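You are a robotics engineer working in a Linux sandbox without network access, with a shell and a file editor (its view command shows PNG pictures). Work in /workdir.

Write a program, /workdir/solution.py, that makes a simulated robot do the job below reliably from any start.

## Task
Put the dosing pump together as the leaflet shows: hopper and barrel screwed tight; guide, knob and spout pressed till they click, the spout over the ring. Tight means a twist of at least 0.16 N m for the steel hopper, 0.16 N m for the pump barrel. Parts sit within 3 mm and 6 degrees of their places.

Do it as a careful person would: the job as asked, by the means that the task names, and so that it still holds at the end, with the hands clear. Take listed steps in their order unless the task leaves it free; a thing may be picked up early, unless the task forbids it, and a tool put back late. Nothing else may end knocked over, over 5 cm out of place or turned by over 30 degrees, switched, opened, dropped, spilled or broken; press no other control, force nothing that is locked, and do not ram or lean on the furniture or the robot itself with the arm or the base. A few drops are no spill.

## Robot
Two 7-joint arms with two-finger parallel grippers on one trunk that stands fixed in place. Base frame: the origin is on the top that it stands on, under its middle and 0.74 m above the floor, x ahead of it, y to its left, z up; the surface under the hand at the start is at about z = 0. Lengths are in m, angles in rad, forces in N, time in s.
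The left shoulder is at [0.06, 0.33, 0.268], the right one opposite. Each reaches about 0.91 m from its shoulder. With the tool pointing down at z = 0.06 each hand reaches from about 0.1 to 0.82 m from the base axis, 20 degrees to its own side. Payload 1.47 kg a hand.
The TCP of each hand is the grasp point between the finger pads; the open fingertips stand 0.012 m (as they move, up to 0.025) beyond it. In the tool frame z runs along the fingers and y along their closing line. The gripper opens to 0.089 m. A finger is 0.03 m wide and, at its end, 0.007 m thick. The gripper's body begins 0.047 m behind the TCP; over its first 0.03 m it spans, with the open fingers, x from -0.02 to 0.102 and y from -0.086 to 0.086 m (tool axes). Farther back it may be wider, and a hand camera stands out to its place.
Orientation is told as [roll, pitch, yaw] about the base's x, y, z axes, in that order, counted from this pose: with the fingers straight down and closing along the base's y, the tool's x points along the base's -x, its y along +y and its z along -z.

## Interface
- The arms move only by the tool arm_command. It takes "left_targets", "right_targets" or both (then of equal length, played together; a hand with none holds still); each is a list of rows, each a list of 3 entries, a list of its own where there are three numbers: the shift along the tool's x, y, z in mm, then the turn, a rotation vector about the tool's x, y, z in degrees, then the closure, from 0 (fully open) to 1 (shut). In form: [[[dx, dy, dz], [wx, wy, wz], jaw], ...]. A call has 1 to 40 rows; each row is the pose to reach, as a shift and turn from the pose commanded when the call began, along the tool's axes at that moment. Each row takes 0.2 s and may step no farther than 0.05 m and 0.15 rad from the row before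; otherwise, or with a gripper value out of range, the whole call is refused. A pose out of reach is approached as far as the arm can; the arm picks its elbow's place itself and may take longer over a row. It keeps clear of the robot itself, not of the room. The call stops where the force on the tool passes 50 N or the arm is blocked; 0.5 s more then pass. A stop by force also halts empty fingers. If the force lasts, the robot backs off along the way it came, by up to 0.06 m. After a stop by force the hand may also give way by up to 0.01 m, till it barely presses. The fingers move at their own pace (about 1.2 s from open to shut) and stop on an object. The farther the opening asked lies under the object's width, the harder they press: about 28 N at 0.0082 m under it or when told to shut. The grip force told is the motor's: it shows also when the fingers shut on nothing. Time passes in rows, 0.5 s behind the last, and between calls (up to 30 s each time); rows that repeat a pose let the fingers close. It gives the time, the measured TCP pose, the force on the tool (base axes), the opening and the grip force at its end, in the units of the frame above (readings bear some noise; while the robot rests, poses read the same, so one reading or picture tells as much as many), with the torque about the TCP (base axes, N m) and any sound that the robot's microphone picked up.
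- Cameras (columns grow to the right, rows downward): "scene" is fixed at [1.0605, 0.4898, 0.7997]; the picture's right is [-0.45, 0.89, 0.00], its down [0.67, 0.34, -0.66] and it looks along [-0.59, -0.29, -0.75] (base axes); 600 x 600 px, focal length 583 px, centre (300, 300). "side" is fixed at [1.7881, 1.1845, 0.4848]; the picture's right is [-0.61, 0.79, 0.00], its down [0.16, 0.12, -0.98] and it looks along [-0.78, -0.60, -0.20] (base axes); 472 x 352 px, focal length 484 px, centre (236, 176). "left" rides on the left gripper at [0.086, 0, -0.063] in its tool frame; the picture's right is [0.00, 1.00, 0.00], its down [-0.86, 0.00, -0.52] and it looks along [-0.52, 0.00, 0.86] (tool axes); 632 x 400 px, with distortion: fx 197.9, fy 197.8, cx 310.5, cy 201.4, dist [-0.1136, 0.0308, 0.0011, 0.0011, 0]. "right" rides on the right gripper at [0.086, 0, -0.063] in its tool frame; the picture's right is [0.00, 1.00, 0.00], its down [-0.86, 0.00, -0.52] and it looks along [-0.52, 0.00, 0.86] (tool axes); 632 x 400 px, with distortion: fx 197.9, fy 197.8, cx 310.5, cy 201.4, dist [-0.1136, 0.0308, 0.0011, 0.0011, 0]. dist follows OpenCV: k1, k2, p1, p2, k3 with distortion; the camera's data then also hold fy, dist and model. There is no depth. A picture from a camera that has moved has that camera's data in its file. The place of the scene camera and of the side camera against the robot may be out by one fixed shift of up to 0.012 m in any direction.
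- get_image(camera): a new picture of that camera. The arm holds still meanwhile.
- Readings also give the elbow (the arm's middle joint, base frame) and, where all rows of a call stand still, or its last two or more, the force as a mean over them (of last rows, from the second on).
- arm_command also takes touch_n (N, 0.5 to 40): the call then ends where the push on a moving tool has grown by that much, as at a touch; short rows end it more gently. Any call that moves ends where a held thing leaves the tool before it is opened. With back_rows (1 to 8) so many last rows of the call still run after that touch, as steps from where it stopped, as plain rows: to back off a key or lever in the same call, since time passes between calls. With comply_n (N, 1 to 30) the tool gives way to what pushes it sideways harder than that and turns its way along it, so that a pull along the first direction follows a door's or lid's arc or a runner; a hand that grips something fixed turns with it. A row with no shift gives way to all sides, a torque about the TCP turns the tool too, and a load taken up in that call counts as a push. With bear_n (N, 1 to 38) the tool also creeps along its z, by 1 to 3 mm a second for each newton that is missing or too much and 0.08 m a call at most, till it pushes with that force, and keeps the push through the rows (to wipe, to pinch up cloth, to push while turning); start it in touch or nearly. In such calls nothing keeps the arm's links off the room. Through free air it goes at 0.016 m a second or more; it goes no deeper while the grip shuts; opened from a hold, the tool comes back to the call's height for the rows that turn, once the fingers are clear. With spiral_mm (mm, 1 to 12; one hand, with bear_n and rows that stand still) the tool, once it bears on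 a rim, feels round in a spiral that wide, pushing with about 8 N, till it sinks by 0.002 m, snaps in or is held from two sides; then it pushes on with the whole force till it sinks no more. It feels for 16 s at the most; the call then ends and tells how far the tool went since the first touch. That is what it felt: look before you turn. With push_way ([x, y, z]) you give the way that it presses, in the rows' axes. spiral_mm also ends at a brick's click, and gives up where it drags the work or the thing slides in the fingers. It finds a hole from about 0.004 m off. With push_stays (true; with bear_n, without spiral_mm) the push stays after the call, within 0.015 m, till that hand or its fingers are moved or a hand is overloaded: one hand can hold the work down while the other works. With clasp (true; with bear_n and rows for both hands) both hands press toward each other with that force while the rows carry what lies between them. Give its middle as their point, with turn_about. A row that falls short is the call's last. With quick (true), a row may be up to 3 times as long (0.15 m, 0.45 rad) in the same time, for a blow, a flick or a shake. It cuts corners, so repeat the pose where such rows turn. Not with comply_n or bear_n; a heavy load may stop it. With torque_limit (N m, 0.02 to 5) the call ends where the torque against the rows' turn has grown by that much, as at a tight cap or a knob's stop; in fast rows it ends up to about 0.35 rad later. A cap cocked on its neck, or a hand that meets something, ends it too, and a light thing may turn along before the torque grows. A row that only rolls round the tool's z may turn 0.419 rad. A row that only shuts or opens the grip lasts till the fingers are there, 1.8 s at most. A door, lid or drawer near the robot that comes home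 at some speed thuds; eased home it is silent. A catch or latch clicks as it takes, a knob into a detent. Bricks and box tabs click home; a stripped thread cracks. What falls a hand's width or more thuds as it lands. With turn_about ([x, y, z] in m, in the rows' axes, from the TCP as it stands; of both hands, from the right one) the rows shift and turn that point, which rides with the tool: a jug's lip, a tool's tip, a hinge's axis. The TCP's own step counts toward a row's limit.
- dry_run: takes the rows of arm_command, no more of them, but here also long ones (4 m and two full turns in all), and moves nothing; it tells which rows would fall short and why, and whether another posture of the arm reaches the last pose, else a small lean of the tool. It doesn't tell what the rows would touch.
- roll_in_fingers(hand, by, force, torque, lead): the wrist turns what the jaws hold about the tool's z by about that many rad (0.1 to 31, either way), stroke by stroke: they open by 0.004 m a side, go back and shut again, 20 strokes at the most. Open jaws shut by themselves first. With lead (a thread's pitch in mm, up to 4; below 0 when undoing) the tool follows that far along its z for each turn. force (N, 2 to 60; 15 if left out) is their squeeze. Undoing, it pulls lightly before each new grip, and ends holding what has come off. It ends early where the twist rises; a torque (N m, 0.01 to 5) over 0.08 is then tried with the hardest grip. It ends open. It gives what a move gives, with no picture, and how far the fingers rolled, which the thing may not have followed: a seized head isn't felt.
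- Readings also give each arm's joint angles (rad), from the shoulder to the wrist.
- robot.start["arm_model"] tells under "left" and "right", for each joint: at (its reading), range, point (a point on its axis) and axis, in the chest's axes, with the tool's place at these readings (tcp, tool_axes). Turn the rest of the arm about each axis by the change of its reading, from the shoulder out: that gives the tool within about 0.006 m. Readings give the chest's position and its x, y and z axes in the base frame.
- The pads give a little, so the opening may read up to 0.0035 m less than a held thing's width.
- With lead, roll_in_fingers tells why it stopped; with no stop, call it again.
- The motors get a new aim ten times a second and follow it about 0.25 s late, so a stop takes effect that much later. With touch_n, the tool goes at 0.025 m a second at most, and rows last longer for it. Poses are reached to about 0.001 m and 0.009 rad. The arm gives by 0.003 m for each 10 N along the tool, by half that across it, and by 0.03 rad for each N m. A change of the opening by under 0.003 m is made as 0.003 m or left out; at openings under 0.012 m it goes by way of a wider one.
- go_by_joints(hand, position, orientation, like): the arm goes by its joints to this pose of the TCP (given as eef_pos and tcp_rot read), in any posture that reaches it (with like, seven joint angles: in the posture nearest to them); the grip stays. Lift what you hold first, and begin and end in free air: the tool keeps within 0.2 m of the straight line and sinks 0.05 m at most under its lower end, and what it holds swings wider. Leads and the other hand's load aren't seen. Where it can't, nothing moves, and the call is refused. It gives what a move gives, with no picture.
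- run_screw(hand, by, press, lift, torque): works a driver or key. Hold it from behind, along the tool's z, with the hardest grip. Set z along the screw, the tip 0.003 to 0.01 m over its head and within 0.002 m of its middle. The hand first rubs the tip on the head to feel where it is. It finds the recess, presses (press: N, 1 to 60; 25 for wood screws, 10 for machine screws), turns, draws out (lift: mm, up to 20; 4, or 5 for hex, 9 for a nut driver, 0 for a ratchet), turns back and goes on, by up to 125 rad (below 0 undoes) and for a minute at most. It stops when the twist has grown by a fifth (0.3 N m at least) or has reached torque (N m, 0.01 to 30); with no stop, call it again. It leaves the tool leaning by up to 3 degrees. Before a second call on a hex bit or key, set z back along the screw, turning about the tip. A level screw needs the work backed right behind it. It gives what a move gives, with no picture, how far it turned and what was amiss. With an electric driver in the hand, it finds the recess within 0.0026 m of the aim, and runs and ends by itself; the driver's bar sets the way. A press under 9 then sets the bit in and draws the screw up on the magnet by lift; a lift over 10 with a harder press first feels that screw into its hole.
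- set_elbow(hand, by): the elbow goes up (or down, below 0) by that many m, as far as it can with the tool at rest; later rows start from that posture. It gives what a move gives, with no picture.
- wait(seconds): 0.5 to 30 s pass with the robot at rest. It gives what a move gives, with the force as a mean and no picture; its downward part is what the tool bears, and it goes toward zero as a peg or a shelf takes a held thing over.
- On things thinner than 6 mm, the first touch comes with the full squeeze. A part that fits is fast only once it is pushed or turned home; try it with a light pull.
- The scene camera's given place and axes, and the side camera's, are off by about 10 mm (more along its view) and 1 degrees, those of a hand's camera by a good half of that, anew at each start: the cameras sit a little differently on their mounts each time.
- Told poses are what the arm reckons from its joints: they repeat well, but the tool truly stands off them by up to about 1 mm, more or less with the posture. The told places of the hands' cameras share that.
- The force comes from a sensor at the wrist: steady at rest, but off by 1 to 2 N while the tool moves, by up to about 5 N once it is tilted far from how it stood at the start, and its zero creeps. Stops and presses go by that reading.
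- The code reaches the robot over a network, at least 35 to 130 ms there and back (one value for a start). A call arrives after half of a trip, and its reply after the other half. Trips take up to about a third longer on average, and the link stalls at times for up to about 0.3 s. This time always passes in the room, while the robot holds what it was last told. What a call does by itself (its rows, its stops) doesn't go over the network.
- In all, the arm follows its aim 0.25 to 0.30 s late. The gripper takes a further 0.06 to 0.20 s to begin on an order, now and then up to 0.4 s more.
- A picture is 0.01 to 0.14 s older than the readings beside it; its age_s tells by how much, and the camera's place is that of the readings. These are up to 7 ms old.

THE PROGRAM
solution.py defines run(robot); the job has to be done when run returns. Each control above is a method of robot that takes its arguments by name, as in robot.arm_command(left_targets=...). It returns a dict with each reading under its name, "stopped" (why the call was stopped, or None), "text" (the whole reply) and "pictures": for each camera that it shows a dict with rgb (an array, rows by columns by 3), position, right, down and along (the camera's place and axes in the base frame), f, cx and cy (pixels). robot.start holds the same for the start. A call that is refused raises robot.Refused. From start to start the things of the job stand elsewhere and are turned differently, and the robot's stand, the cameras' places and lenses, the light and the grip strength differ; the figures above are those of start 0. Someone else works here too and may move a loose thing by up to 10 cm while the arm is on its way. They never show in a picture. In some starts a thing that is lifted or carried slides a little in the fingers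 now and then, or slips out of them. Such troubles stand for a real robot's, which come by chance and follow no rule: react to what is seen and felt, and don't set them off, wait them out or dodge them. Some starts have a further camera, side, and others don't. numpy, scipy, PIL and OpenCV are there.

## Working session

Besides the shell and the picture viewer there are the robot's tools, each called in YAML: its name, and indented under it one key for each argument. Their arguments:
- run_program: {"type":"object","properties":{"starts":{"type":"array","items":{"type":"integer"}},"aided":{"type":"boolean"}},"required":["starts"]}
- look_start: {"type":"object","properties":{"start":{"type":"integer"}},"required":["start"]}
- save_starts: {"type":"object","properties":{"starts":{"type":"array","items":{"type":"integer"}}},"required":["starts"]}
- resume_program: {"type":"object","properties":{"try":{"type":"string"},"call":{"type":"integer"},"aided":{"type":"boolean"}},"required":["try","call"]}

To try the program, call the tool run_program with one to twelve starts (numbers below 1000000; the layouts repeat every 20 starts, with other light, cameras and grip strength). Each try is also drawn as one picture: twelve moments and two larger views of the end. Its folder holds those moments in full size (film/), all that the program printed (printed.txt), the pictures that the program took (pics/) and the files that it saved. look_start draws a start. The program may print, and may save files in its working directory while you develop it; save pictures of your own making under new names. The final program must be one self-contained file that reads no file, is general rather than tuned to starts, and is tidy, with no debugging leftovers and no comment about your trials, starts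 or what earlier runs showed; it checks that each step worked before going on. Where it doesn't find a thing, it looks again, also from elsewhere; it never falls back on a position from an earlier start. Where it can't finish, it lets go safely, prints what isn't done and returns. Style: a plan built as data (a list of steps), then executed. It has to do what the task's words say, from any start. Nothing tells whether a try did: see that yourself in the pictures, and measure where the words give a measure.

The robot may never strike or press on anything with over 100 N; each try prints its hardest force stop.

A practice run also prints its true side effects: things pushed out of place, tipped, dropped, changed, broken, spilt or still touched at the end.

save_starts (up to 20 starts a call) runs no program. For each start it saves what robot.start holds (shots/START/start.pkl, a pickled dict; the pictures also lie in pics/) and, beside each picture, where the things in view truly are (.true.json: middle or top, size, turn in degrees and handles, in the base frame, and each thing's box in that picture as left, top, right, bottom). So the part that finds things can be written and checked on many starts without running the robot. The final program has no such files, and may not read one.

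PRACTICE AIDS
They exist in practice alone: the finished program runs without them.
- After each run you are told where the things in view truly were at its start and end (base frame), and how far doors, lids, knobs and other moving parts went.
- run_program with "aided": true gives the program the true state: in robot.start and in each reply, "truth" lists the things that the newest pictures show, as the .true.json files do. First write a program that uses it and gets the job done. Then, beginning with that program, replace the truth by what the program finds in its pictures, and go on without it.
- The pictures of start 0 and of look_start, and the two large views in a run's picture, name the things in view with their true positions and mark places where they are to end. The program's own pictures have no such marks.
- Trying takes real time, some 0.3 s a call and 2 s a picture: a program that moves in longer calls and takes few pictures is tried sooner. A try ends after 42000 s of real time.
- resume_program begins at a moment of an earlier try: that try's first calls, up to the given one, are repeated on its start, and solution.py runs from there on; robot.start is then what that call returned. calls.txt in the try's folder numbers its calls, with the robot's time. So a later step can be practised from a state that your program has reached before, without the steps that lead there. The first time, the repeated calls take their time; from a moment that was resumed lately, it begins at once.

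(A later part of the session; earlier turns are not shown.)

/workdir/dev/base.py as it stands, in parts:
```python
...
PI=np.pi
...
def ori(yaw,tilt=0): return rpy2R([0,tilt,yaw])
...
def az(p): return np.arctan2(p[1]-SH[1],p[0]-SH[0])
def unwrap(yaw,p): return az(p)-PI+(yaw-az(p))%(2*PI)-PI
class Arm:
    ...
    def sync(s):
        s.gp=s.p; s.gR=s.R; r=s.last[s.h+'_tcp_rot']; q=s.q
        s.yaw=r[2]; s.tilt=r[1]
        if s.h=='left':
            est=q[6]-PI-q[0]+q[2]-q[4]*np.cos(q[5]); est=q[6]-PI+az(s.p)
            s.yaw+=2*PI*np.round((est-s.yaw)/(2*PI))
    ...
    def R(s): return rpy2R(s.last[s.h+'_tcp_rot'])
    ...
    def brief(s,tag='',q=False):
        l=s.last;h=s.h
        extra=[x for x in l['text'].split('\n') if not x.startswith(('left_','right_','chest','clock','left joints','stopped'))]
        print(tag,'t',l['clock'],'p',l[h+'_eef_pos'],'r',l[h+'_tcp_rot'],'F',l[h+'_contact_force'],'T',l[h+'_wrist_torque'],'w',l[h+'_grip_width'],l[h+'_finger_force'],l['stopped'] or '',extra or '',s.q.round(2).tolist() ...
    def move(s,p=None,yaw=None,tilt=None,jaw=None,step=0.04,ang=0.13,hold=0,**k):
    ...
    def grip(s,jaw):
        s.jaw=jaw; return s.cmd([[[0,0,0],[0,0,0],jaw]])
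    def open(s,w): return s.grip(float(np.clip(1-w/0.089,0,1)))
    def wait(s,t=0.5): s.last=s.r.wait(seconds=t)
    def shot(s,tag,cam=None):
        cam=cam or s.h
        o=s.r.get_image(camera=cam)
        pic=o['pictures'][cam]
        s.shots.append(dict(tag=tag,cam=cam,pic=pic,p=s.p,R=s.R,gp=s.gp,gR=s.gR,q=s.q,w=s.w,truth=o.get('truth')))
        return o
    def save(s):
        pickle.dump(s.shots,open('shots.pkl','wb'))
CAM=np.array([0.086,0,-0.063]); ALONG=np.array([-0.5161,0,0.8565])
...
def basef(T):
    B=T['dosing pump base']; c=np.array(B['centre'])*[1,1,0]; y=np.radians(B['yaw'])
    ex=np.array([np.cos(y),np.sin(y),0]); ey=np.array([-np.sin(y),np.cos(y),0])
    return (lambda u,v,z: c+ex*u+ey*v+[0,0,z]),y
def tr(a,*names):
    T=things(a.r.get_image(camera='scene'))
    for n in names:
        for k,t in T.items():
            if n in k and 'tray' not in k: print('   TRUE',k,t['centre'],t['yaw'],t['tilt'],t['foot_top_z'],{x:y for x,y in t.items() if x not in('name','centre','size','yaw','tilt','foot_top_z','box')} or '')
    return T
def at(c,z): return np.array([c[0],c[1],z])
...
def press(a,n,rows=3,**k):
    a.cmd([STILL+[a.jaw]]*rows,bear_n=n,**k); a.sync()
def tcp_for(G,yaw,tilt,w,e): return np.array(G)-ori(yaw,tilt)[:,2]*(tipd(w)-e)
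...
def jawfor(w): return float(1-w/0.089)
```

resume_program:
  try: "007_start4"
  call: 91
  aided: true

```text
start 4: the program ran to its end; ended at 269 s after 103 calls; force stops 0; side effects: none; picture: runs/008_start4/film.png
truly, at the start (base frame, m): dosing pump base middle [0.516, 0.222, 0.045], turned 114.0 degrees; inlet valve middle [0.736, 0.317, 0.018], turned 175.0 degrees; pump piston middle [0.325, 0.17, 0.056], turned 180.0 degrees; hopper lid middle [0.815, 0.295, 0.018], turned 175.0 degrees; steel hopper middle [0.801, 0.191, 0.053], turned 175.0 degrees; pump barrel middle [0.245, 0.17, 0.042], turned 180.0 degrees; rod guide middle [0.327, 0.235, 0.012], turned 180.0 degrees; piston knob middle [0.327, 0.302, 0.016], turned 180.0 degrees; filling spout middle [0.25, 0.298, 0.052], turned 180.0 degrees; dosing pump leaflet middle [0.45, -0.075, 0.133], turned -172.0 degrees; washed pump tray middle [0.285, 0.23, 0.02], turned 180.0 degrees
truly, at the end (base frame, m): dosing pump base middle [0.516, 0.222, 0.045], turned 114.0 degrees; pump piston middle [0.325, 0.17, 0.056], turned 180.0 degrees; hopper lid middle [0.522, 0.157, 0.183], turned 171.0 degrees; steel hopper middle [0.523, 0.157, 0.127], turned 168.0 degrees; pump barrel middle [0.494, 0.221, 0.116], turned -19.0 degrees; rod guide middle [0.327, 0.235, 0.012], turned 180.0 degrees; piston knob middle [0.327, 0.302, 0.016], turned 180.0 degrees; filling spout middle [0.25, 0.298, 0.052], turned 180.0 degrees; washed pump tray middle [0.285, 0.23, 0.02], turned 180.0 degrees; dosing pump leaflet middle [0.45, -0.075, 0.133], turned -172.0 degrees; washed hopper tray middle [0.776, 0.248, 0.006], turned 175.0 degrees
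16 28.2   
   TRUE pump barrel [0.494, 0.221, 0.118] -111.0 0 [0.081, 0.156] 
back t 228.9 p [0.494, 0.221, 0.163] r [0.002, -0.002, -0.552] F [-0.2, 0.2, -0.1] T [-0.03, -0.04, 0.01] w 0.0402 0.0   
turn t 232.8 p [0.4941, 0.2211, 0.1624] r [0.001, -0.004, -1.751] F [0.0, -0.1, -0.1] T [0.01, 0.01, 0.02] w 0.0312 28.0   
   TRUE pump barrel [0.494, 0.221, 0.118] -179.0 0 [0.08, 0.155] 
back t 236.7 p [0.494, 0.2209, 0.162] r [0.001, -0.003, -0.55] F [-0.3, -0.2, -0.1] T [0.04, -0.04, 0.01] w 0.0402 0.1   
turn t 241.2 p [0.4941, 0.221, 0.1614] r [0.002, -0.003, -1.749] F [-0.3, 0.1, -0.2] T [0.0, -0.04, 0.02] w 0.032 27.7   
   TRUE pump barrel [0.494, 0.221, 0.117] 112.0 0 [0.079, 0.154] 
back t 244.8 p [0.4941, 0.2212, 0.1618] r [0.003, -0.004, -0.552] F [-0.2, -0.4, 0.1] T [0.06, -0.03, 0.01] w 0.0406 0.0   
turn t 250.0 p [0.4941, 0.2212, 0.1613] r [0.002, -0.004, -1.747] F [-0.5, -0.3, 0.0] T [0.06, -0.08, 0.03] w 0.0316 27.7   
   TRUE pump barrel [0.494, 0.221, 0.116] 43.0 0 [0.079, 0.154] 
back t 253.6 p [0.4941, 0.2211, 0.161] r [0.003, -0.004, -0.547] F [0.0, 0.1, 0.0] T [-0.02, 0.0, 0.01] w 0.0402 0.0   
turn t 257.0 p [0.4942, 0.221, 0.1608] r [0.003, -0.004, -1.365] F [-0.3, 0.0, -0.1] T [0.0, -0.03, -0.12] w 0.0308 27.9 stopped in row 9 (left hand): the torque grew by the amount asked; the commanded pose is now the measured one  
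   TRUE pump barrel [0.494, 0.221, 0.116] -4.0 0 [0.079, 0.154] 
fine t 258.2 p [0.4942, 0.221, 0.1607] r [0.004, -0.003, -1.398] F [0.0, -0.2, 0.1] T [-0.01, 0.0, 0.15] w 0.0308 27.5   
fine t 259.4 p [0.4942, 0.221, 0.1607] r [0.003, -0.004, -1.436] F [-0.1, -0.4, -0.2] T [0.01, -0.02, 0.17] w 0.0308 28.2   
fine t 260.6 p [0.4942, 0.2209, 0.1607] r [0.002, -0.004, -1.477] F [0.5, -0.4, -0.2] T [0.02, 0.07, 0.17] w 0.0308 28.1   
fine t 261.9 p [0.4942, 0.2209, 0.1607] r [0.002, -0.003, -1.515] F [-0.1, -0.2, 0.0] T [0.01, -0.02, 0.21] w 0.0308 27.8   
fine t 263.0 p [0.4942, 0.2209, 0.1607] r [0.002, -0.003, -1.548] F [0.2, -0.3, 0.0] T [0.01, 0.03, 0.23] w 0.0308 28.2   
fine t 264.2 p [0.4942, 0.2209, 0.1606] r [0.002, -0.004, -1.593] F [-0.3, -0.5, -0.3] T [0.02, -0.04, 0.26] w 0.0308 27.7   
fine t 265.4 p [0.4942, 0.2209, 0.1606] r [0.002, -0.004, -1.63] F [0.0, -0.4, -0.2] T [0.01, -0.01, 0.28] w 0.0308 27.7   
   TRUE pump barrel [0.494, 0.221, 0.116] -19.0 0 [0.078, 0.153] 
   TRUE dosing pump base [0.516, 0.222, 0.045] 114.0 0 [0.0, 0.09] 
   TRUE hopper lid [0.522, 0.157, 0.183] 171.0 0 [0.169, 0.197]
```

```bash
cd /workdir; cut -c1-230 $(ls -d runs/*/ | tail -1)printed.txt | head -60
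```

```text
   TRUE steel hopper [0.523, 0.157, 0.127] 168.0 0 [0.078, 0.176] 
at lid t 141.1 p [0.8077, 0.2953, 0.0453] r [-0.002, 0.403, 3.091] F [-0.1, -0.7, -0.6] T [0.1, -0.05, 0.05] w 0.0445 0.0   [-0.08, 0.95, 0.17, 1.31, -0.25, 0.5, 0.14]
grip t 142.7 p [0.8076, 0.2954, 0.0455] r [-0.002, 0.403, 3.091] F [0.0, -0.5, -0.9] T [0.09, -0.04, 0.05] w 0.0179 28.1   
lift t 144.5 p [0.8082, 0.2954, 0.1045] r [-0.002, 0.403, 3.091] F [0.0, -0.4, -1.0] T [0.06, -0.04, 0.04] w 0.0179 27.8   
   TRUE hopper lid [0.815, 0.295, 0.077] 175.0 0 [0.063, 0.091] 
   TRUE hopper lid [0.522, 0.157, 0.196] 171.0 0 [0.182, 0.21] 
down t 151.5 p [0.5159, 0.1575, 0.2109] r [-0.002, 0.403, 3.091] F [0.6, -0.9, -0.2] T [0.09, 0.02, 0.04] w 0.0179 28.2 stopped in row 1 (left hand): the force on the tool changed by as much as was asked; the commanded pose now li
   TRUE hopper lid [0.522, 0.157, 0.183] 171.0 0 [0.169, 0.197] 
   TRUE hopper lid [0.522, 0.157, 0.183] 171.0 0 [0.169, 0.197] 
high t 155.8 p [0.2449, 0.1694, 0.2508] r [-0.004, 0.005, 2.43] F [0.0, -0.5, -0.1] T [0.07, 0.01, 0.01] w 0.0542 0.1   [0.41, -0.87, 0.23, 2.65, 0.18, 1.35, -0.19]
at barrel t 158.0 p [0.2448, 0.1702, 0.086] r [0.002, -0.002, 2.431] F [-0.2, -0.1, -0.5] T [0.02, -0.03, 0.02] w 0.0542 0.0   [0.45, -0.58, 0.33, 3.0, 0.28, 0.73, -0.19]
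grip t 159.4 p [0.245, 0.17, 0.0863] r [0.002, 0.0, 2.431] F [-0.1, 0.0, 0.1] T [0.01, -0.03, 0.01] w 0.0312 28.1   
lift t 160.8 p [0.2447, 0.1702, 0.2096] r [0.002, -0.002, 2.431] F [-0.2, 0.4, -1.8] T [-0.06, -0.02, 0.01] w 0.0312 28.1   [0.43, -0.85, 0.24, 2.75, 0.19, 1.23, -0.18]
   TRUE pump barrel [0.245, 0.17, 0.165] -180.0 0 [0.128, 0.203] 
over t 168.5 p [0.4935, 0.2216, 0.1778] r [-0.002, -0.002, -1.15] F [-0.5, -0.2, -1.2] T [0.04, -0.07, 0.01] w 0.0312 28.6   [-0.4, -0.02, 0.64, 2.21, 0.02, 0.95, 2.22]
   TRUE pump barrel [0.493, 0.221, 0.133] -25.0 0 [0.096, 0.171] 
down t 169.9 p [0.4941, 0.2214, 0.1665] r [-0.002, -0.002, -1.15] F [0.4, -0.4, -1.8] T [0.01, -0.09, 0.0] w 0.0312 27.9 stopped in row 1 (left hand): the force on the tool changed by as much as was asked; the commanded pose now l
   TRUE pump barrel [0.494, 0.221, 0.122] -23.0 0 [0.084, 0.159] 
turn t 172.2 p [0.4943, 0.2215, 0.1662] r [-0.002, -0.005, -1.752] F [2.1, -1.7, -1.0] T [-0.01, 0.02, 0.05] w 0.0312 28.3   
   TRUE pump barrel [0.494, 0.221, 0.122] -58.0 0 [0.084, 0.159] 
back t 177.0 p [0.4941, 0.221, 0.166] r [0.0, -0.006, -0.55] F [-0.2, 0.1, -0.3] T [-0.01, -0.02, 0.01] w 0.0398 0.0   
turn t 181.2 p [0.4941, 0.2211, 0.1654] r [0.0, -0.002, -1.752] F [-0.3, -0.5, 0.1] T [0.07, -0.03, 0.01] w 0.032 27.5   
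   TRUE pump barrel [0.494, 0.221, 0.121] -126.0 0 [0.083, 0.158] 
back t 185.3 p [0.4939, 0.2213, 0.1651] r [0.002, -0.002, -0.546] F [0.2, 0.0, -0.1] T [0.0, 0.03, 0.01] w 0.0406 0.0   
turn t 190.5 p [0.4943, 0.2213, 0.1646] r [0.0, -0.002, -1.749] F [-0.2, 0.2, 0.1] T [-0.01, -0.03, 0.02] w 0.0316 27.9   
   TRUE pump barrel [0.494, 0.221, 0.12] 165.0 0 [0.083, 0.158] 
back t 194.5 p [0.4943, 0.2215, 0.1651] r [0.002, -0.002, -0.55] F [-0.1, -0.3, -0.4] T [0.05, -0.02, 0.01] w 0.0406 0.2   
turn t 199.4 p [0.4942, 0.2212, 0.1646] r [0.001, -0.002, -1.749] F [-0.2, -0.1, -0.3] T [0.01, -0.04, 0.0] w 0.0312 28.0   
   TRUE pump barrel [0.494, 0.221, 0.12] 96.0 0 [0.082, 0.157] 
back t 203.2 p [0.4941, 0.2209, 0.1642] r [0.004, -0.002, -0.546] F [0.2, 0.2, -0.1] T [-0.03, 0.02, 0.01] w 0.0406 0.1   
turn t 207.8 p [0.494, 0.2212, 0.1636] r [0.002, -0.002, -1.751] F [-0.3, -0.5, -0.2] T [0.06, -0.03, 0.03] w 0.0316 27.6   
   TRUE pump barrel [0.494, 0.221, 0.119] 27.0 0 [0.082, 0.157] 
back t 211.4 p [0.4939, 0.2209, 0.1641] r [0.004, -0.003, -0.55] F [-0.4, 0.1, -0.1] T [-0.01, -0.06, 0.01] w 0.0402 0.0   
turn t 215.4 p [0.494, 0.2212, 0.1636] r [0.003, -0.004, -1.752] F [-0.8, 0.2, 0.1] T [-0.02, -0.12, -0.02] w 0.032 27.9   
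   TRUE pump barrel [0.494, 0.221, 0.119] -42.0 0 [0.081, 0.156] 
back t 219.2 p [0.4941, 0.2217, 0.163] r [0.0, -0.002, -0.544] F [-0.3, -0.2, -0.1] T [0.03, -0.05, 0.0] w 0.0406 0.0   
turn t 225.1 p [0.4942, 0.2213, 0.1625] r [0.0, -0.002, -1.751] F [0.1, 0.2, -0.2] T [-0.04, -0.01, -0.02] w 0.0316 28.2   
   TRUE pump barrel [0.494, 0.221, 0.118] -111.0 0 [0.081, 0.156] 
back t 228.9 p [0.494, 0.221, 0.163] r [0.002, -0.002, -0.552] F [-0.2, 0.2, -0.1] T [-0.03, -0.04, 0.01] w 0.0402 0.0   
turn t 232.8 p [0.4941, 0.2211, 0.1624] r [0.001, -0.004, -1.751] F [0.0, -0.1, -0.1] T [0.01, 0.01, 0.02] w 0.0312 28.0   
   TRUE pump barrel [0.494, 0.221, 0.118] -179.0 0 [0.08, 0.155] 
back t 236.7 p [0.494, 0.2209, 0.162] r [0.001, -0.003, -0.55] F [-0.3, -0.2, -0.1] T [0.04, -0.04, 0.01] w 0.0402 0.1   
turn t 241.2 p [0.4941, 0.221, 0.1614] r [0.002, -0.003, -1.749] F [-0.3, 0.1, -0.2] T [0.0, -0.04, 0.02] w 0.032 27.7   
   TRUE pump barrel [0.494, 0.221, 0.117] 112.0 0 [0.079, 0.154] 
back t 244.8 p [0.4941, 0.2212, 0.1618] r [0.003, -0.004, -0.552] F [-0.2, -0.4, 0.1] T [0.06, -0.03, 0.01] w 0.0406 0.0   
turn t 250.0 p [0.4941, 0.2212, 0.1613] r [0.002, -0.004, -1.747] F [-0.5, -0.3, 0.0] T [0.06, -0.08, 0.03] w 0.0316 27.7   
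   TRUE pump barrel [0.494, 0.221, 0.116] 43.0 0 [0.079, 0.154] 
back t 253.6 p [0.4941, 0.2211, 0.161] r [0.003, -0.004, -0.547] F [0.0, 0.1, 0.0] T [-0.02, 0.0, 0.01] w 0.0402 0.0   
turn t 257.0 p [0.4942, 0.221, 0.1608] r [0.003, -0.004, -1.365] F [-0.3, 0.0, -0.1] T [0.0, -0.03, -0.12] w 0.0308 27.9 stopped in row 9 (left hand): the torque grew by the amount asked; the commanded pose is now the measured one
   TRUE pump barrel [0.494, 0.221, 0.116] -4.0 0 [0.079, 0.154] 
fine t 258.2 p [0.4942, 0.221, 0.1607] r [0.004, -0.003, -1.398] F [0.0, -0.2, 0.1] T [-0.01, 0.0, 0.15] w 0.0308 27.5   
fine t 259.4 p [0.4942, 0.221, 0.1607] r [0.003, -0.004, -1.436] F [-0.1, -0.4, -0.2] T [0.01, -0.02, 0.17] w 0.0308 28.2   
fine t 260.6 p [0.4942, 0.2209, 0.1607] r [0.002, -0.004, -1.477] F [0.5, -0.4, -0.2] T [0.02, 0.07, 0.17] w 0.0308 28.1   
fine t 261.9 p [0.4942, 0.2209, 0.1607] r [0.002, -0.003, -1.515] F [-0.1, -0.2, 0.0] T [0.01, -0.02, 0.21] w 0.0308 27.8   
fine t 263.0 p [0.4942, 0.2209, 0.1607] r [0.002, -0.003, -1.548] F [0.2, -0.3, 0.0] T [0.01, 0.03, 0.23] w 0.0308 28.2   
fine t 264.2 p [0.4942, 0.2209, 0.1606] r [0.002, -0.004, -1.593] F [-0.3, -0.5, -0.3] T [0.02, -0.04, 0.26] w 0.0308 27.7   
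fine t 265.4 p [0.4942, 0.2209, 0.1606] r [0.002, -0.004, -1.63] F [0.0, -0.4, -0.2] T [0.01, -0.01, 0.28] w 0.0308 27.7   
   TRUE pump barrel [0.494, 0.221, 0.116] -19.0 0 [0.078, 0.153] 
   TRUE dosing pump base [0.516, 0.222, 0.045] 114.0 0 [0.0, 0.09] 
   TRUE hopper lid [0.522, 0.157, 0.183] 171.0 0 [0.169, 0.197] 
```

```bash
cd /workdir
tail -2 runs/008_start4/calls.txt; cat > dev/e6.py <<'E'
def run(robot):
    a=Arm(robot); T=tr(a,'barrel'); B,by=basef(T)
    t=np.array([0.4942,0.2210,0]); yb=a.yaw; out=0.06*np.array([np.cos(by),np.sin(by),0])
    p=T['pump piston']['centre']; y=az(p)-PI
    a.move(at(p,0.24),y,jaw=jawfor(0.035)); a.move(at(p,0.15)); a.shot('piston pre'); a.move(at(p,0.113)); a.brief('at piston',1); a.grip(1); a.brief('grip'); a.shot('piston grip')
    a.move(at(p,0.29)); a.brief('lift'); tr(a,'piston'); a.shot('piston held')
    a.move(at(t,0.29),yb); a.move(at(t,0.27),hold=1); a.shot('piston over'); tr(a,'pump piston')
    a.move(at(t,0.18),touch_n=4); a.brief('down'); tr(a,'pump piston')
    press(a,10,5); a.brief('press'); tr(a,'pump piston')
    a.open(0.025); tr(a,'pump piston'); a.move(at(t,0.24)); a.shot('piston in'); T.update(tr(a,'pump piston'))
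    g=T['rod guide']['centre']; y=az(g)-PI
    a.move(at(g,0.24),y,jaw=jawfor(0.06)); a.move(at(g,0.08)); a.shot('guide pre'); a.move(at(g,0.031)); a.grip(1); a.brief('grip'); a.shot('guide grip')
    a.move(at(g,0.245)); a.brief('lift'); tr(a,'guide'); a.shot('guide held')
    a.move(at(t,0.245),yb); a.move(at(t,0.23),hold=1); a.shot('guide over'); tr(a,'guide','pump piston')
    a.move(at(t,0.16),touch_n=4); a.brief('down'); tr(a,'guide','pump piston')
    a.save()
E
cat dev/base.py dev/e6.py > solution.py
```

```text
193 269.0 s arm_command
194 269.0 s get_image
```

resume_program:
  try: "008_start4"
  call: 194
  aided: true

```text
start 4: the program ran to its end; ended at 311 s after 38 calls; force stops 0; side effects: filler guide is still touched; picture: runs/009_start4/film.png
truly, at the start (base frame, m): dosing pump base middle [0.516, 0.222, 0.045], turned 114.0 degrees; inlet valve middle [0.736, 0.317, 0.018], turned 175.0 degrees; pump piston middle [0.325, 0.17, 0.056], turned 180.0 degrees; hopper lid middle [0.815, 0.295, 0.018], turned 175.0 degrees; steel hopper middle [0.801, 0.191, 0.053], turned 175.0 degrees; pump barrel middle [0.245, 0.17, 0.042], turned 180.0 degrees; rod guide middle [0.327, 0.235, 0.012], turned 180.0 degrees; piston knob middle [0.327, 0.302, 0.016], turned 180.0 degrees; filling spout middle [0.25, 0.298, 0.052], turned 180.0 degrees; dosing pump leaflet middle [0.45, -0.075, 0.133], turned -172.0 degrees; washed pump tray middle [0.285, 0.23, 0.02], turned 180.0 degrees
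truly, at the end (base frame, m): dosing pump base middle [0.516, 0.222, 0.045], turned 114.0 degrees; pump piston middle [0.493, 0.222, 0.13], turned -29.0 degrees; hopper lid middle [0.523, 0.157, 0.183], turned 175.0 degrees; steel hopper middle [0.523, 0.157, 0.127], turned 168.0 degrees; pump barrel middle [0.494, 0.221, 0.116], turned -17.0 degrees; rod guide middle [0.492, 0.223, 0.161], turned -45.0 degrees; piston knob middle [0.327, 0.301, 0.016], turned 180.0 degrees; filling spout middle [0.25, 0.298, 0.052], turned 180.0 degrees; washed pump tray middle [0.285, 0.229, 0.02], turned 180.0 degrees; dosing pump leaflet middle [0.45, -0.075, 0.133], turned -172.0 degrees; washed hopper tray middle [0.776, 0.248, 0.006], turned 175.0 degrees; type holder middle [0.685, 0.111, -0.183], turned 180.0 degrees
   TRUE pump barrel [0.494, 0.221, 0.116] -17.0 0 [0.078, 0.153] 
at piston t 274.8 p [0.3246, 0.1696, 0.1137] r [0.002, -0.009, 2.604] F [-0.6, 0.0, -0.2] T [0.0, -0.09, 0.01] w 0.0343 0.0   [0.42, -0.36, 0.13, 2.76, 0.07, 0.75, -0.05]
grip t 276.1 p [0.3243, 0.1697, 0.1129] r [0.002, -0.007, 2.602] F [-0.5, 0.0, 0.2] T [0.0, -0.09, 0.01] w 0.0101 27.9   
lift t 277.8 p [0.3245, 0.17, 0.2902] r [0.002, -0.009, 2.604] F [0.1, 0.0, -0.6] T [0.0, 0.02, 0.01] w 0.0101 28.1   
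   TRUE pump piston [0.325, 0.169, 0.233] 180.0 0 [0.181, 0.285] 
   TRUE piston knob [0.327, 0.302, 0.016] 180.0 0 [0.004, 0.028] 
   TRUE pump piston [0.493, 0.222, 0.21] -30.0 1 [0.158, 0.263] 
down t 287.8 p [0.4945, 0.2208, 0.1893] r [0.0, -0.002, -1.094] F [-0.2, -0.1, 0.6] T [-0.07, -0.05, 0.01] w 0.0101 28.1 stopped in row 3 (left hand): the force on the tool changed by as much as was asked; the commanded pose now lies on the row's line, as far along as the tool got  
   TRUE pump piston [0.494, 0.221, 0.13] -30.0 0 [0.078, 0.182] 
press t 289.4 p [0.495, 0.2207, 0.1892] r [0.003, -0.004, -1.094] F [-1.8, 0.0, 8.5] T [0.03, 0.06, 0.01] w 0.0101 27.7   
   TRUE pump piston [0.494, 0.221, 0.13] -30.0 0 [0.078, 0.182] 
   TRUE pump piston [0.494, 0.221, 0.13] -30.0 0 [0.078, 0.182] 
   TRUE pump piston [0.494, 0.221, 0.13] -30.0 0 [0.078, 0.182] 
grip t 300.5 p [0.3245, 0.2355, 0.0281] r [0.001, -0.005, 2.8] F [0.7, 1.5, 2.3] T [0.08, -0.08, 0.02] w 0.0378 28.2   
lift t 302.5 p [0.3256, 0.235, 0.2407] r [0.005, -0.009, 2.799] F [0.0, 0.0, -0.2] T [0.01, -0.01, 0.01] w 0.0378 27.9   
   TRUE rod guide [0.327, 0.234, 0.224] 179.0 0 [0.216, 0.232] 
   TRUE rod guide [0.492, 0.223, 0.208] -44.0 0 [0.2, 0.216] 
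   TRUE pump piston [0.494, 0.221, 0.13] -30.0 0 [0.078, 0.182] 
down t 311.0 p [0.4924, 0.2212, 0.1775] r [-0.005, -0.002, -1.099] F [-0.4, 0.0, 0.3] T [0.01, -0.06, 0.01] w 0.0378 27.6 stopped in row 2 (left hand): the force on the tool changed by as much as was asked; the commanded pose now lies on the row's line, as far along as the tool got  
   TRUE rod guide [0.492, 0.223, 0.161] -45.0 1 [0.153, 0.169] 
   TRUE pump piston [0.493, 0.222, 0.13] -29.0 2 [0.078, 0.183]
```

```bash
cd /workdir; cut -c1-260 $(ls -d runs/*/ | tail -1)printed.txt | head -12;  tail -1 $(ls -d runs/*/ | tail -1)calls.txt
```

```text
   TRUE pump barrel [0.494, 0.221, 0.116] -17.0 0 [0.078, 0.153] 
at piston t 274.8 p [0.3246, 0.1696, 0.1137] r [0.002, -0.009, 2.604] F [-0.6, 0.0, -0.2] T [0.0, -0.09, 0.01] w 0.0343 0.0   [0.42, -0.36, 0.13, 2.76, 0.07, 0.75, -0.05]
grip t 276.1 p [0.3243, 0.1697, 0.1129] r [0.002, -0.007, 2.602] F [-0.5, 0.0, 0.2] T [0.0, -0.09, 0.01] w 0.0101 27.9   
lift t 277.8 p [0.3245, 0.17, 0.2902] r [0.002, -0.009, 2.604] F [0.1, 0.0, -0.6] T [0.0, 0.02, 0.01] w 0.0101 28.1   
   TRUE pump piston [0.325, 0.169, 0.233] 180.0 0 [0.181, 0.285] 
   TRUE piston knob [0.327, 0.302, 0.016] 180.0 0 [0.004, 0.028] 
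   TRUE pump piston [0.493, 0.222, 0.21] -30.0 1 [0.158, 0.263] 
down t 287.8 p [0.4945, 0.2208, 0.1893] r [0.0, -0.002, -1.094] F [-0.2, -0.1, 0.6] T [-0.07, -0.05, 0.01] w 0.0101 28.1 stopped in row 3 (left hand): the force on the tool changed by as much as was asked; the commanded pose now lies on the row's line, as far 
   TRUE pump piston [0.494, 0.221, 0.13] -30.0 0 [0.078, 0.182] 
press t 289.4 p [0.495, 0.2207, 0.1892] r [0.003, -0.004, -1.094] F [-1.8, 0.0, 8.5] T [0.03, 0.06, 0.01] w 0.0101 27.7   
   TRUE pump piston [0.494, 0.221, 0.13] -30.0 0 [0.078, 0.182] 
   TRUE pump piston [0.494, 0.221, 0.13] -30.0 0 [0.078, 0.182] 
232 311.0 s get_image
```

```bash
cd /workdir; cat > dev/e7.py <<'E'
def run(robot):
    a=Arm(robot); np.set_printoptions(precision=2,suppress=True,linewidth=200)
    a.move(a.gp+[0,0,0.06]); a.move(a.gp+[-0.05,0.05,0]); a.wait(); a.sync()
    p0=a.gp.copy(); R=a.gR
    def show():
        pic=a.shot('x')['pictures']['left']; Rc=np.array([pic['right'],pic['down'],pic['along']]).T
        Rt=Rc@np.array([[0,1,0],[-0.8565,0,-0.5161],[-0.5161,0,0.8565]])
        print((a.gp-p0)*1000,'meas',(a.p-p0)*1000,'cam',(pic['position']-Rt@CAM-p0)*1000,'rot',Rot.from_matrix(a.R@R.T).as_rotvec()*1000,Rot.from_matrix(Rt@R.T).as_rotvec()*1000)
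    for d in [(0,0,0)]*2+[(0.2,0,0)]*6+[(-0.2,0,0)]*6+[(0,0.3,0)]*5+[(0,0,-0.3)]*5:
        a.move(a.gp+np.array(d)/1000); show()
    a.wait(); show(); a.wait(); show()
E
cat dev/base.py dev/e7.py > solution.py
```

```text
(no output)
```

resume_program:
  try: "009_start4"
  call: 232
  aided: true

```text
start 4: the program ran to its end; ended at 338 s after 55 calls; force stops 0; side effects: none; picture: runs/010_start4/film.png
truly, at the start (base frame, m): dosing pump base middle [0.516, 0.222, 0.045], turned 114.0 degrees; inlet valve middle [0.736, 0.317, 0.018], turned 175.0 degrees; pump piston middle [0.325, 0.17, 0.056], turned 180.0 degrees; hopper lid middle [0.815, 0.295, 0.018], turned 175.0 degrees; steel hopper middle [0.801, 0.191, 0.053], turned 175.0 degrees; pump barrel middle [0.245, 0.17, 0.042], turned 180.0 degrees; rod guide middle [0.327, 0.235, 0.012], turned 180.0 degrees; piston knob middle [0.327, 0.302, 0.016], turned 180.0 degrees; filling spout middle [0.25, 0.298, 0.052], turned 180.0 degrees; dosing pump leaflet middle [0.45, -0.075, 0.133], turned -172.0 degrees; washed pump tray middle [0.285, 0.23, 0.02], turned 180.0 degrees
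truly, at the end (base frame, m): dosing pump base middle [0.516, 0.222, 0.045], turned 114.0 degrees; pump piston middle [0.494, 0.221, 0.13], turned -31.0 degrees; hopper lid middle [0.523, 0.157, 0.183], turned 175.0 degrees; steel hopper middle [0.523, 0.157, 0.127], turned 168.0 degrees; pump barrel middle [0.494, 0.221, 0.116], turned -17.0 degrees; rod guide middle [0.494, 0.221, 0.153], turned -45.0 degrees; piston knob middle [0.327, 0.302, 0.016], turned 180.0 degrees; filling spout middle [0.25, 0.298, 0.052], turned 180.0 degrees; washed pump tray middle [0.285, 0.23, 0.02], turned 180.0 degrees; dosing pump leaflet middle [0.45, -0.075, 0.133], turned -172.0 degrees; washed hopper tray middle [0.776, 0.248, 0.006], turned 175.0 degrees
88  0.9 ]
[0.2 0.  0. ] meas [-0.1 -0.1  0. ] cam [-0.28 -0.46 -0.09] rot [ 4.1  -8.01  0.04] [ 2.44 -6.92  0.95]
[0.4 0.  0. ] meas [ 0.9  0.4 -0.1] cam [ 0.44  0.36 -0.08] rot [ 4.1  -8.01  0.04] [ 2.35 -6.9   1.26]
[0.6 0.  0. ] meas [ 0.8  0.3 -0.1] cam [ 0.33  0.25 -0.09] rot [ 4.1  -8.01  0.04] [ 2.49 -6.94  1.09]
[0.8 0.  0. ] meas [ 1.6 -0.6 -0.3] cam [ 1.12 -0.75 -0.48] rot [ 4.1  -8.01  0.04] [ 2.3  -6.68  1.19]
[1. 0. 0.] meas [ 1.6 -0.4 -0.2] cam [ 1.06 -0.65 -0.48] rot [ 4.1  -8.01  0.04] [ 2.26 -6.82  1.51]
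[1.2 0.  0. ] meas [ 1.6 -0.4 -0.2] cam [ 1.06 -0.65 -0.48] rot [ 4.1  -8.01  0.04] [ 2.26 -6.82  1.54]
[1. 0. 0.] meas [ 1.5 -0.4 -0.2] cam [ 1.06 -0.65 -0.48] rot [ 4.1  -8.01  0.04] [ 2.26 -6.82  1.54]
[0.8 0.  0. ] meas [ 1.6 -0.4 -0.2] cam [ 1.06 -0.65 -0.48] rot [ 4.1  -8.01  0.04] [ 2.26 -6.82  1.54]
[0.6 0.  0. ] meas [ 1.6 -0.4 -0.2] cam [ 1.06 -0.65 -0.48] rot [ 4.1  -8.01  0.04] [ 2.26 -6.82  1.51]
[0.4 0.  0. ] meas [ 1.6 -0.4 -0.3] cam [ 1.05 -0.65 -0.48] rot [ 4.1  -8.01  0.04] [ 2.26 -6.78  1.51]
[0.2 0.  0. ] meas [ 0.9  0.6 -0.2] cam [ 0.6   0.28 -0.38] rot [ 4.11 -8.01  2.04] [ 2.41 -6.98  1.91]
[0. 0. 0.] meas [ 0.9  0.5 -0.2] cam [ 0.67  0.18 -0.39] rot [ 4.1  -8.01  0.04] [ 2.5  -6.88  1.64]
[0.  0.3 0. ] meas [ 0.9  0.5 -0.2] cam [ 0.56  0.18 -0.39] rot [ 4.1  -8.01  0.04] [ 2.5  -6.83  1.62]
[0.  0.6 0. ] meas [ 0.9  0.5 -0.2] cam [ 0.57  0.18 -0.39] rot [ 4.1  -8.01  0.04] [ 2.5  -6.88  1.64]
[0.  0.9 0. ] meas [0.2 1.2 0.1] cam [-0.13  1.27 -0.38] rot [ 4.11 -8.01  2.04] [ 2.41 -6.89  1.63]
[0.  1.2 0. ] meas [0.2 1.1 0.1] cam [-0.06  1.16 -0.4 ] rot [ 4.1  -8.01  0.04] [ 2.52 -6.82  1.31]
[0.  1.5 0. ] meas [0.2 1.1 0.1] cam [-0.06  1.16 -0.4 ] rot [ 4.1  -8.01  0.04] [ 2.52 -6.82  1.31]
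[ 0.   1.5 -0.3] meas [0.2 1.1 0.1] cam [-0.06  1.16 -0.4 ] rot [ 4.1  -8.01  0.04] [ 2.52 -6.82  1.31]
[ 0.   1.5 -0.6] meas [0.2 1.1 0.1] cam [-0.06  1.16 -0.4 ] rot [ 4.1  -8.01  0.04] [ 2.52 -6.82  1.31]
[ 0.   1.5 -0.9] meas [0.2 1.1 0.1] cam [-0.06  1.16 -0.39] rot [ 4.1  -8.01  0.04] [ 2.49 -6.83  1.31]
[ 0.   1.5 -1.2] meas [ 0.1  1.4 -1.6] cam [-0.09  1.06 -1.5 ] rot [ 4.1  -8.01  0.04] [ 2.47 -6.38  1.37]
[ 0.   1.5 -1.5] meas [ 0.2  1.4 -1.4] cam [ 0.04  1.06 -1.39] rot [ 4.1  -8.01  0.04] [ 2.47 -6.72  1.37]
[ 0.   1.5 -1.5] meas [ 0.2  1.4 -1.4] cam [ 0.04  1.06 -1.39] rot [ 4.1  -8.01  0.04] [ 2.47 -6.72  1.37]
[ 0.   1.5 -1.5] meas [ 0.2  1.4 -1.4] cam [ 0.04  1.06 -1.39] rot [ 4.1  -8.01  0.04] [ 2.47 -6.72  1.37]
```

```bash
cd /workdir; cut -c1-260 $(ls -d runs/*/ | tail -1)printed.txt | head -8
```

```text
[0. 0. 0.] meas [-0.2 -0.2  0. ] cam [-0.31 -0.57 -0.1 ] rot [ 4.1  -8.01  0.04] [ 2.51 -6.87  0.63]
[0. 0. 0.] meas [-0.1 -0.1  0. ] cam [-0.29 -0.56 -0.09] rot [ 4.1  -8.01  0.04] [ 2.44 -6.88  0.9 ]
[0.2 0.  0. ] meas [-0.1 -0.1  0. ] cam [-0.28 -0.46 -0.09] rot [ 4.1  -8.01  0.04] [ 2.44 -6.92  0.95]
[0.4 0.  0. ] meas [ 0.9  0.4 -0.1] cam [ 0.44  0.36 -0.08] rot [ 4.1  -8.01  0.04] [ 2.35 -6.9   1.26]
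[0.6 0.  0. ] meas [ 0.8  0.3 -0.1] cam [ 0.33  0.25 -0.09] rot [ 4.1  -8.01  0.04] [ 2.49 -6.94  1.09]
[0.8 0.  0. ] meas [ 1.6 -0.6 -0.3] cam [ 1.12 -0.75 -0.48] rot [ 4.1  -8.01  0.04] [ 2.3  -6.68  1.19]
[1. 0. 0.] meas [ 1.6 -0.4 -0.2] cam [ 1.06 -0.65 -0.48] rot [ 4.1  -8.01  0.04] [ 2.26 -6.82  1.51]
[1.2 0.  0. ] meas [ 1.6 -0.4 -0.2] cam [ 1.06 -0.65 -0.48] rot [ 4.1  -8.01  0.04] [ 2.26 -6.82  1.54]
```

```bash
cd /workdir
cat >> dev/base.py <<'E'
def fine(a,p,yaw=None,tilt=None):
    yaw=a.yaw if yaw is None else yaw; tilt=a.tilt if tilt is None else tilt
    a.move(p,yaw,tilt,hold=1)
    for i in range(4):
        if np.linalg.norm(a.p-p)<0.0006 and Rot.from_matrix(a.R.T@ori(yaw,tilt)).magnitude()<0.005: break
        a.sync(); a.move(p,yaw,tilt,hold=1)
E
cat > dev/e8.py <<'E'
def run(robot):
    a=Arm(robot); a.jaw=1; T=tr(a,'barrel'); B,by=basef(T)
    t=np.array([0.4942,0.2210,0]); yb=a.yaw
    fine(a,at(t+[0.0003,-0.0005,0],0.18),yb,0); a.brief('over')
    a.move(at(t,0.16),touch_n=4); a.brief('down'); tr(a,'guide','pump piston')
    for f in (8,14,20,26,32,38):
        press(a,f,4); a.brief('press'); tr(a,'guide')
        if 'click' in a.last['text']: break
    a.open(0.05); a.sync(); a.move(at(t,0.24),yb,0); a.shot('guide on'); T.update(tr(a,'guide','pump piston'))
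    g=T['piston knob']['centre']; y=az(g)-PI
    a.move(at(g,0.24),y,jaw=jawfor(0.05)); fine(a,at(g,0.08)); a.shot('knob pre'); fine(a,at(g,0.038)); a.grip(1); a.brief('grip'); a.shot('knob grip')
    a.move(at(g,0.25)); a.brief('lift'); tr(a,'knob'); a.shot('knob held')
    a.move(at(t,0.25),yb); fine(a,at(t,0.225)); a.shot('knob over'); tr(a,'knob','pump piston')
    a.move(at(t,0.19),touch_n=4); a.brief('down'); tr(a,'knob','pump piston')
    for f in (8,14,20,26,32,38):
        press(a,f,4); a.brief('press'); tr(a,'knob')
        if 'click' in a.last['text']: break
    a.open(0.045); a.sync(); a.move(at(t,0.27),yb,0); a.shot('knob on'); T.update(tr(a,'knob','spout'))
    s=np.array([0.25,0.275,0]); y=-PI/2; tl=0.52
    g=tcp_for(at(s,0.0685),y,tl,0.007,0.0)
    a.move([0.33,0.22,0.27],jaw=jawfor(0.03)); a.move(at(g,0.2),y,tl); a.brief('high',1); fine(a,g+[0,0,0.04]); a.shot('spout pre'); fine(a,g); a.brief('at',1); a.grip(1); a.brief('grip'); a.shot('spout grip')
    a.move(g+[0,0,0.05]); a.brief('lift'); tr(a,'spout'); a.shot('spout held')
    a.move(at(g,0.2)); a.move([0.33,0.25,0.29]); t=B(.066,.02,0); y=unwrap(by-1.5*PI,t)
    g=tcp_for(at(t,0.0685+0.039),y,tl,0.007,0.0)
    a.move(at(g,0.29),y); a.brief('high',1); fine(a,g+[0,0,0.02]); a.brief('over',1); a.shot('spout over'); tr(a,'spout'); a.shot('x','side')
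    a.move(g-[0,0,0.005],touch_n=4); a.brief('down'); tr(a,'spout')
    for f in (8,14,20,26,32,38):
        press(a,f,4,push_way=(a.gR.T@[0,0,-1.]).tolist()); a.brief('press'); tr(a,'spout')
        if 'click' in a.last['text']: break
    a.open(0.02); a.sync(); a.move(a.gp-0.08*a.gR[:,2]); a.shot('spout on'); tr(a,'spout','base','knob','guide','pump piston')
    a.save()
E
cat dev/base.py dev/e8.py > solution.py
```

```text
(no output)
```

resume_program:
  try: "009_start4"
  call: 232
  aided: true

```text
start 4: the program ran to its end; ended at 409 s after 110 calls; force stops 0; side effects: none; picture: runs/011_start4/film.png
truly, at the start (base frame, m): dosing pump base middle [0.516, 0.222, 0.045], turned 114.0 degrees; inlet valve middle [0.736, 0.317, 0.018], turned 175.0 degrees; pump piston middle [0.325, 0.17, 0.056], turned 180.0 degrees; hopper lid middle [0.815, 0.295, 0.018], turned 175.0 degrees; steel hopper middle [0.801, 0.191, 0.053], turned 175.0 degrees; pump barrel middle [0.245, 0.17, 0.042], turned 180.0 degrees; rod guide middle [0.327, 0.235, 0.012], turned 180.0 degrees; piston knob middle [0.327, 0.302, 0.016], turned 180.0 degrees; filling spout middle [0.25, 0.298, 0.052], turned 180.0 degrees; dosing pump leaflet middle [0.45, -0.075, 0.133], turned -172.0 degrees; washed pump tray middle [0.285, 0.23, 0.02], turned 180.0 degrees
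truly, at the end (base frame, m): dosing pump base middle [0.516, 0.222, 0.045], turned 114.0 degrees; pump piston middle [0.494, 0.221, 0.13], turned -30.0 degrees; hopper lid middle [0.523, 0.157, 0.183], turned 175.0 degrees; steel hopper middle [0.523, 0.157, 0.127], turned 168.0 degrees; pump barrel middle [0.494, 0.221, 0.116], turned -17.0 degrees; rod guide middle [0.494, 0.221, 0.152], turned -48.0 degrees; piston knob middle [0.494, 0.221, 0.186], turned -53.0 degrees; filling spout middle [0.491, 0.284, 0.091], turned 116.0 degrees; washed pump tray middle [0.285, 0.23, 0.02], turned 180.0 degrees; dosing pump leaflet middle [0.45, -0.075, 0.133], turned -172.0 degrees; washed hopper tray middle [0.776, 0.248, 0.006], turned 175.0 degrees; spa pack middle [0.305, 0.105, -0.187], turned 180.0 degrees
1] F [-0.4, 0.3, -0.7] T [0.01, -0.03, -0.01] w 0.0062 27.7   
lift t 385.1 p [0.2496, 0.263, 0.1402] r [0.004, 0.518, -1.567] F [-0.4, 0.6, -1.3] T [-0.01, -0.06, -0.03] w 0.0062 27.9   
   TRUE filling spout [0.25, 0.298, 0.102] -180.0 1 [0.074, 0.129] 
high t 390.9 p [0.4584, 0.2691, 0.2893] r [0.0, 0.522, -2.718] F [0.2, -0.2, -1.3] T [0.05, -0.01, 0.02] w 0.0062 27.8   [0.16, -0.56, 0.12, 2.53, -0.37, 0.79, 0.91]
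over t 394.6 p [0.4599, 0.269, 0.1489] r [0.0, 0.518, -2.72] F [-0.1, -0.2, -1.0] T [0.04, -0.03, 0.0] w 0.0062 27.2   [-0.07, -0.3, 0.27, 2.74, -0.69, 0.35, 1.24]
   TRUE filling spout [0.492, 0.283, 0.111] 114.0 1 [0.083, 0.138] 
down t 396.4 p [0.4601, 0.2691, 0.1303] r [0.002, 0.52, -2.719] F [-0.2, -0.9, 0.5] T [0.06, -0.06, 0.02] w 0.0062 27.5 stopped in row 1 (left hand): the force on the tool changed by as much as was asked; the commanded pose now lies on the row's line, as far along as the tool got  
   TRUE filling spout [0.492, 0.284, 0.092] 114.0 3 [0.063, 0.12] 
press t 397.9 p [0.4611, 0.2688, 0.1295] r [0.005, 0.532, -2.716] F [-0.4, 0.2, 6.2] T [0.16, -0.16, 0.04] w 0.0062 27.5   
   TRUE filling spout [0.492, 0.283, 0.091] 114.0 4 [0.061, 0.12] 
press t 399.3 p [0.4616, 0.2681, 0.1293] r [0.007, 0.538, -2.716] F [-2.7, -0.3, 12.1] T [0.17, -0.17, 0.05] w 0.0062 27.9   
   TRUE filling spout [0.493, 0.283, 0.091] 115.0 5 [0.061, 0.12] 
press t 400.8 p [0.4617, 0.2677, 0.129] r [0.007, 0.541, -2.714] F [-6.5, 0.2, 18.8] T [0.24, -0.22, 0.11] w 0.0062 27.2   
   TRUE filling spout [0.493, 0.283, 0.091] 116.0 5 [0.061, 0.12] 
press t 402.2 p [0.4621, 0.2679, 0.1259] r [0.005, 0.548, -2.714] F [-10.3, 1.1, 28.9] T [0.35, -0.4, 0.14] w 0.0062 27.4  ['heard: snap'] 
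   TRUE filling spout [0.492, 0.283, 0.091] 116.0 5 [0.061, 0.12] 
press t 403.6 p [0.4614, 0.2682, 0.1251] r [0.003, 0.548, -2.712] F [-14.0, 1.7, 32.4] T [0.43, -0.21, 0.19] w 0.0062 27.4   
   TRUE filling spout [0.492, 0.283, 0.091] 116.0 4 [0.062, 0.12] 
press t 405.1 p [0.4615, 0.2682, 0.125] r [0.003, 0.55, -2.711] F [-16.8, 2.5, 38.3] T [0.46, -0.12, 0.23] w 0.0062 27.6   
   TRUE filling spout [0.492, 0.283, 0.091] 116.0 4 [0.062, 0.12] 
   TRUE filling spout [0.491, 0.284, 0.091] 116.0 0 [0.064, 0.118] 
   TRUE dosing pump base [0.516, 0.222, 0.045] 114.0 0 [0.0, 0.09] 
   TRUE piston knob [0.494, 0.221, 0.186] -53.0 0 [0.174, 0.198] 
   TRUE rod guide [0.494, 0.221, 0.152] -48.0 0 [0.145, 0.16] 
   TRUE pump piston [0.494, 0.221, 0.13] -30.0 0 [0.078, 0.182]
```

```bash
cd /workdir; cut -c1-260 $(ls -d runs/*/ | tail -1)printed.txt | head -42
```

```text
   TRUE pump barrel [0.494, 0.221, 0.116] -17.0 0 [0.078, 0.153] 
over t 316.2 p [0.4948, 0.2206, 0.1797] r [0.007, 0.007, -1.098] F [-0.4, -0.2, -0.3] T [0.01, -0.06, 0.01] w 0.0378 28.0   
down t 317.5 p [0.4944, 0.2205, 0.1723] r [0.005, 0.007, -1.098] F [0.1, -0.7, -0.2] T [0.01, -0.03, 0.01] w 0.0378 27.1 stopped in row 1 (left hand): the force on the tool changed by as much as was asked; the commanded pose now lies on the row's line, as far 
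   TRUE rod guide [0.494, 0.222, 0.156] -46.0 7 [0.146, 0.166] 
   TRUE pump piston [0.494, 0.222, 0.13] -31.0 1 [0.078, 0.183] 
press t 318.9 p [0.4952, 0.2198, 0.1699] r [0.011, 0.009, -1.098] F [-3.4, -1.1, 9.4] T [0.14, 0.04, 0.03] w 0.0378 28.2   
   TRUE rod guide [0.494, 0.221, 0.154] -46.0 6 [0.143, 0.164] 
press t 320.3 p [0.4953, 0.2198, 0.1691] r [0.012, 0.009, -1.098] F [-5.1, -1.9, 14.6] T [0.2, 0.13, 0.06] w 0.0378 27.5   
   TRUE rod guide [0.495, 0.221, 0.153] -46.0 4 [0.144, 0.162] 
press t 321.8 p [0.4953, 0.2198, 0.1689] r [0.011, 0.009, -1.098] F [-8.1, -1.3, 20.5] T [0.21, 0.25, 0.08] w 0.0378 28.1   
   TRUE rod guide [0.495, 0.221, 0.153] -46.0 4 [0.144, 0.162] 
press t 323.2 p [0.495, 0.2195, 0.1675] r [0.007, 0.007, -1.098] F [-10.5, 0.0, 25.2] T [0.03, 0.4, 0.05] w 0.0374 27.9  ['heard: snap'] 
   TRUE rod guide [0.494, 0.221, 0.152] -47.0 0 [0.145, 0.16] 
press t 324.6 p [0.495, 0.2195, 0.1674] r [0.007, 0.005, -1.098] F [-14.6, 1.1, 32.7] T [0.01, 0.49, 0.05] w 0.0374 28.4   
   TRUE rod guide [0.494, 0.221, 0.152] -47.0 0 [0.145, 0.16] 
press t 326.1 p [0.4956, 0.2185, 0.1584] r [0.01, 0.002, -1.1] F [-15.4, -0.1, 33.4] T [-0.02, 0.33, 0.07] w 0.0371 28.1   
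   TRUE rod guide [0.494, 0.221, 0.152] -48.0 0 [0.145, 0.16] 
   TRUE rod guide [0.494, 0.221, 0.152] -48.0 0 [0.145, 0.16] 
   TRUE pump piston [0.494, 0.221, 0.13] -31.0 0 [0.078, 0.182] 
grip t 345.0 p [0.3277, 0.3019, 0.0383] r [-0.002, -0.002, 3.042] F [-0.2, 0.1, 0.3] T [-0.03, 0.0, 0.01] w 0.0296 27.4   
lift t 346.9 p [0.3267, 0.3011, 0.2506] r [-0.004, -0.002, 3.042] F [-0.3, 0.2, -0.3] T [-0.03, -0.04, 0.0] w 0.0296 28.0   
   TRUE piston knob [0.326, 0.301, 0.228] 180.0 0 [0.216, 0.24] 
   TRUE piston knob [0.494, 0.22, 0.203] -57.0 0 [0.191, 0.215] 
   TRUE pump piston [0.494, 0.221, 0.13] -31.0 0 [0.078, 0.182] 
down t 355.6 p [0.4946, 0.2207, 0.2098] r [0.002, 0.002, -1.098] F [-0.3, -0.1, 0.8] T [0.02, -0.01, 0.01] w 0.0296 27.6 stopped in row 1 (left hand): the force on the tool changed by as much as was asked; the commanded pose now lies on the row's line, as far 
   TRUE piston knob [0.495, 0.22, 0.188] -57.0 0 [0.175, 0.2] 
   TRUE pump piston [0.494, 0.221, 0.13] -31.0 0 [0.078, 0.182] 
press t 357.0 p [0.4951, 0.221, 0.2096] r [0.003, 0.002, -1.098] F [-2.6, 0.0, 8.8] T [-0.01, 0.15, 0.01] w 0.0296 27.6   
   TRUE piston knob [0.495, 0.22, 0.187] -57.0 0 [0.175, 0.199] 
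press t 358.4 p [0.4951, 0.2211, 0.2094] r [0.001, -0.002, -1.098] F [-4.0, 0.7, 13.7] T [0.07, 0.15, 0.01] w 0.0296 27.9   
   TRUE piston knob [0.495, 0.22, 0.187] -57.0 0 [0.175, 0.199] 
press t 359.9 p [0.4952, 0.2212, 0.2092] r [0.0, -0.002, -1.098] F [-7.2, 1.5, 19.5] T [0.04, 0.24, 0.0] w 0.0296 27.9   
   TRUE piston knob [0.495, 0.22, 0.187] -57.0 0 [0.175, 0.199] 
press t 361.3 p [0.4954, 0.2211, 0.209] r [0.001, -0.004, -1.098] F [-10.4, 2.3, 25.2] T [0.03, 0.28, 0.0] w 0.0296 27.6   
   TRUE piston knob [0.496, 0.22, 0.187] -57.0 1 [0.175, 0.199] 
press t 362.7 p [0.4954, 0.2204, 0.2059] r [0.003, -0.005, -1.098] F [-12.3, 3.0, 29.1] T [-0.08, 0.27, -0.02] w 0.0296 28.1  ['heard: snap'] 
   TRUE piston knob [0.495, 0.22, 0.186] -55.0 2 [0.173, 0.199] 
press t 364.2 p [0.496, 0.2189, 0.1988] r [0.007, -0.009, -1.1] F [-10.8, -0.1, 30.8] T [-0.04, 0.24, 0.02] w 0.0293 28.2   
   TRUE piston knob [0.495, 0.22, 0.186] -53.0 2 [0.173, 0.199] 
   TRUE piston knob [0.494, 0.221, 0.186] -53.0 0 [0.174, 0.198] 
   TRUE filling spout [0.25, 0.298, 0.052] 180.0 1 [0.024, 0.08] 
high t 371.7 p [0.2485, 0.2633, 0.1838] r [-0.012, 0.529, -1.574] F [-0.4, 0.3, -0.6] T [0.01, -0.06, -0.02] w 0.03 0.1   [0.11, -0.79, 0.61, 2.76, -0.03, 1.35, 2.09]
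```

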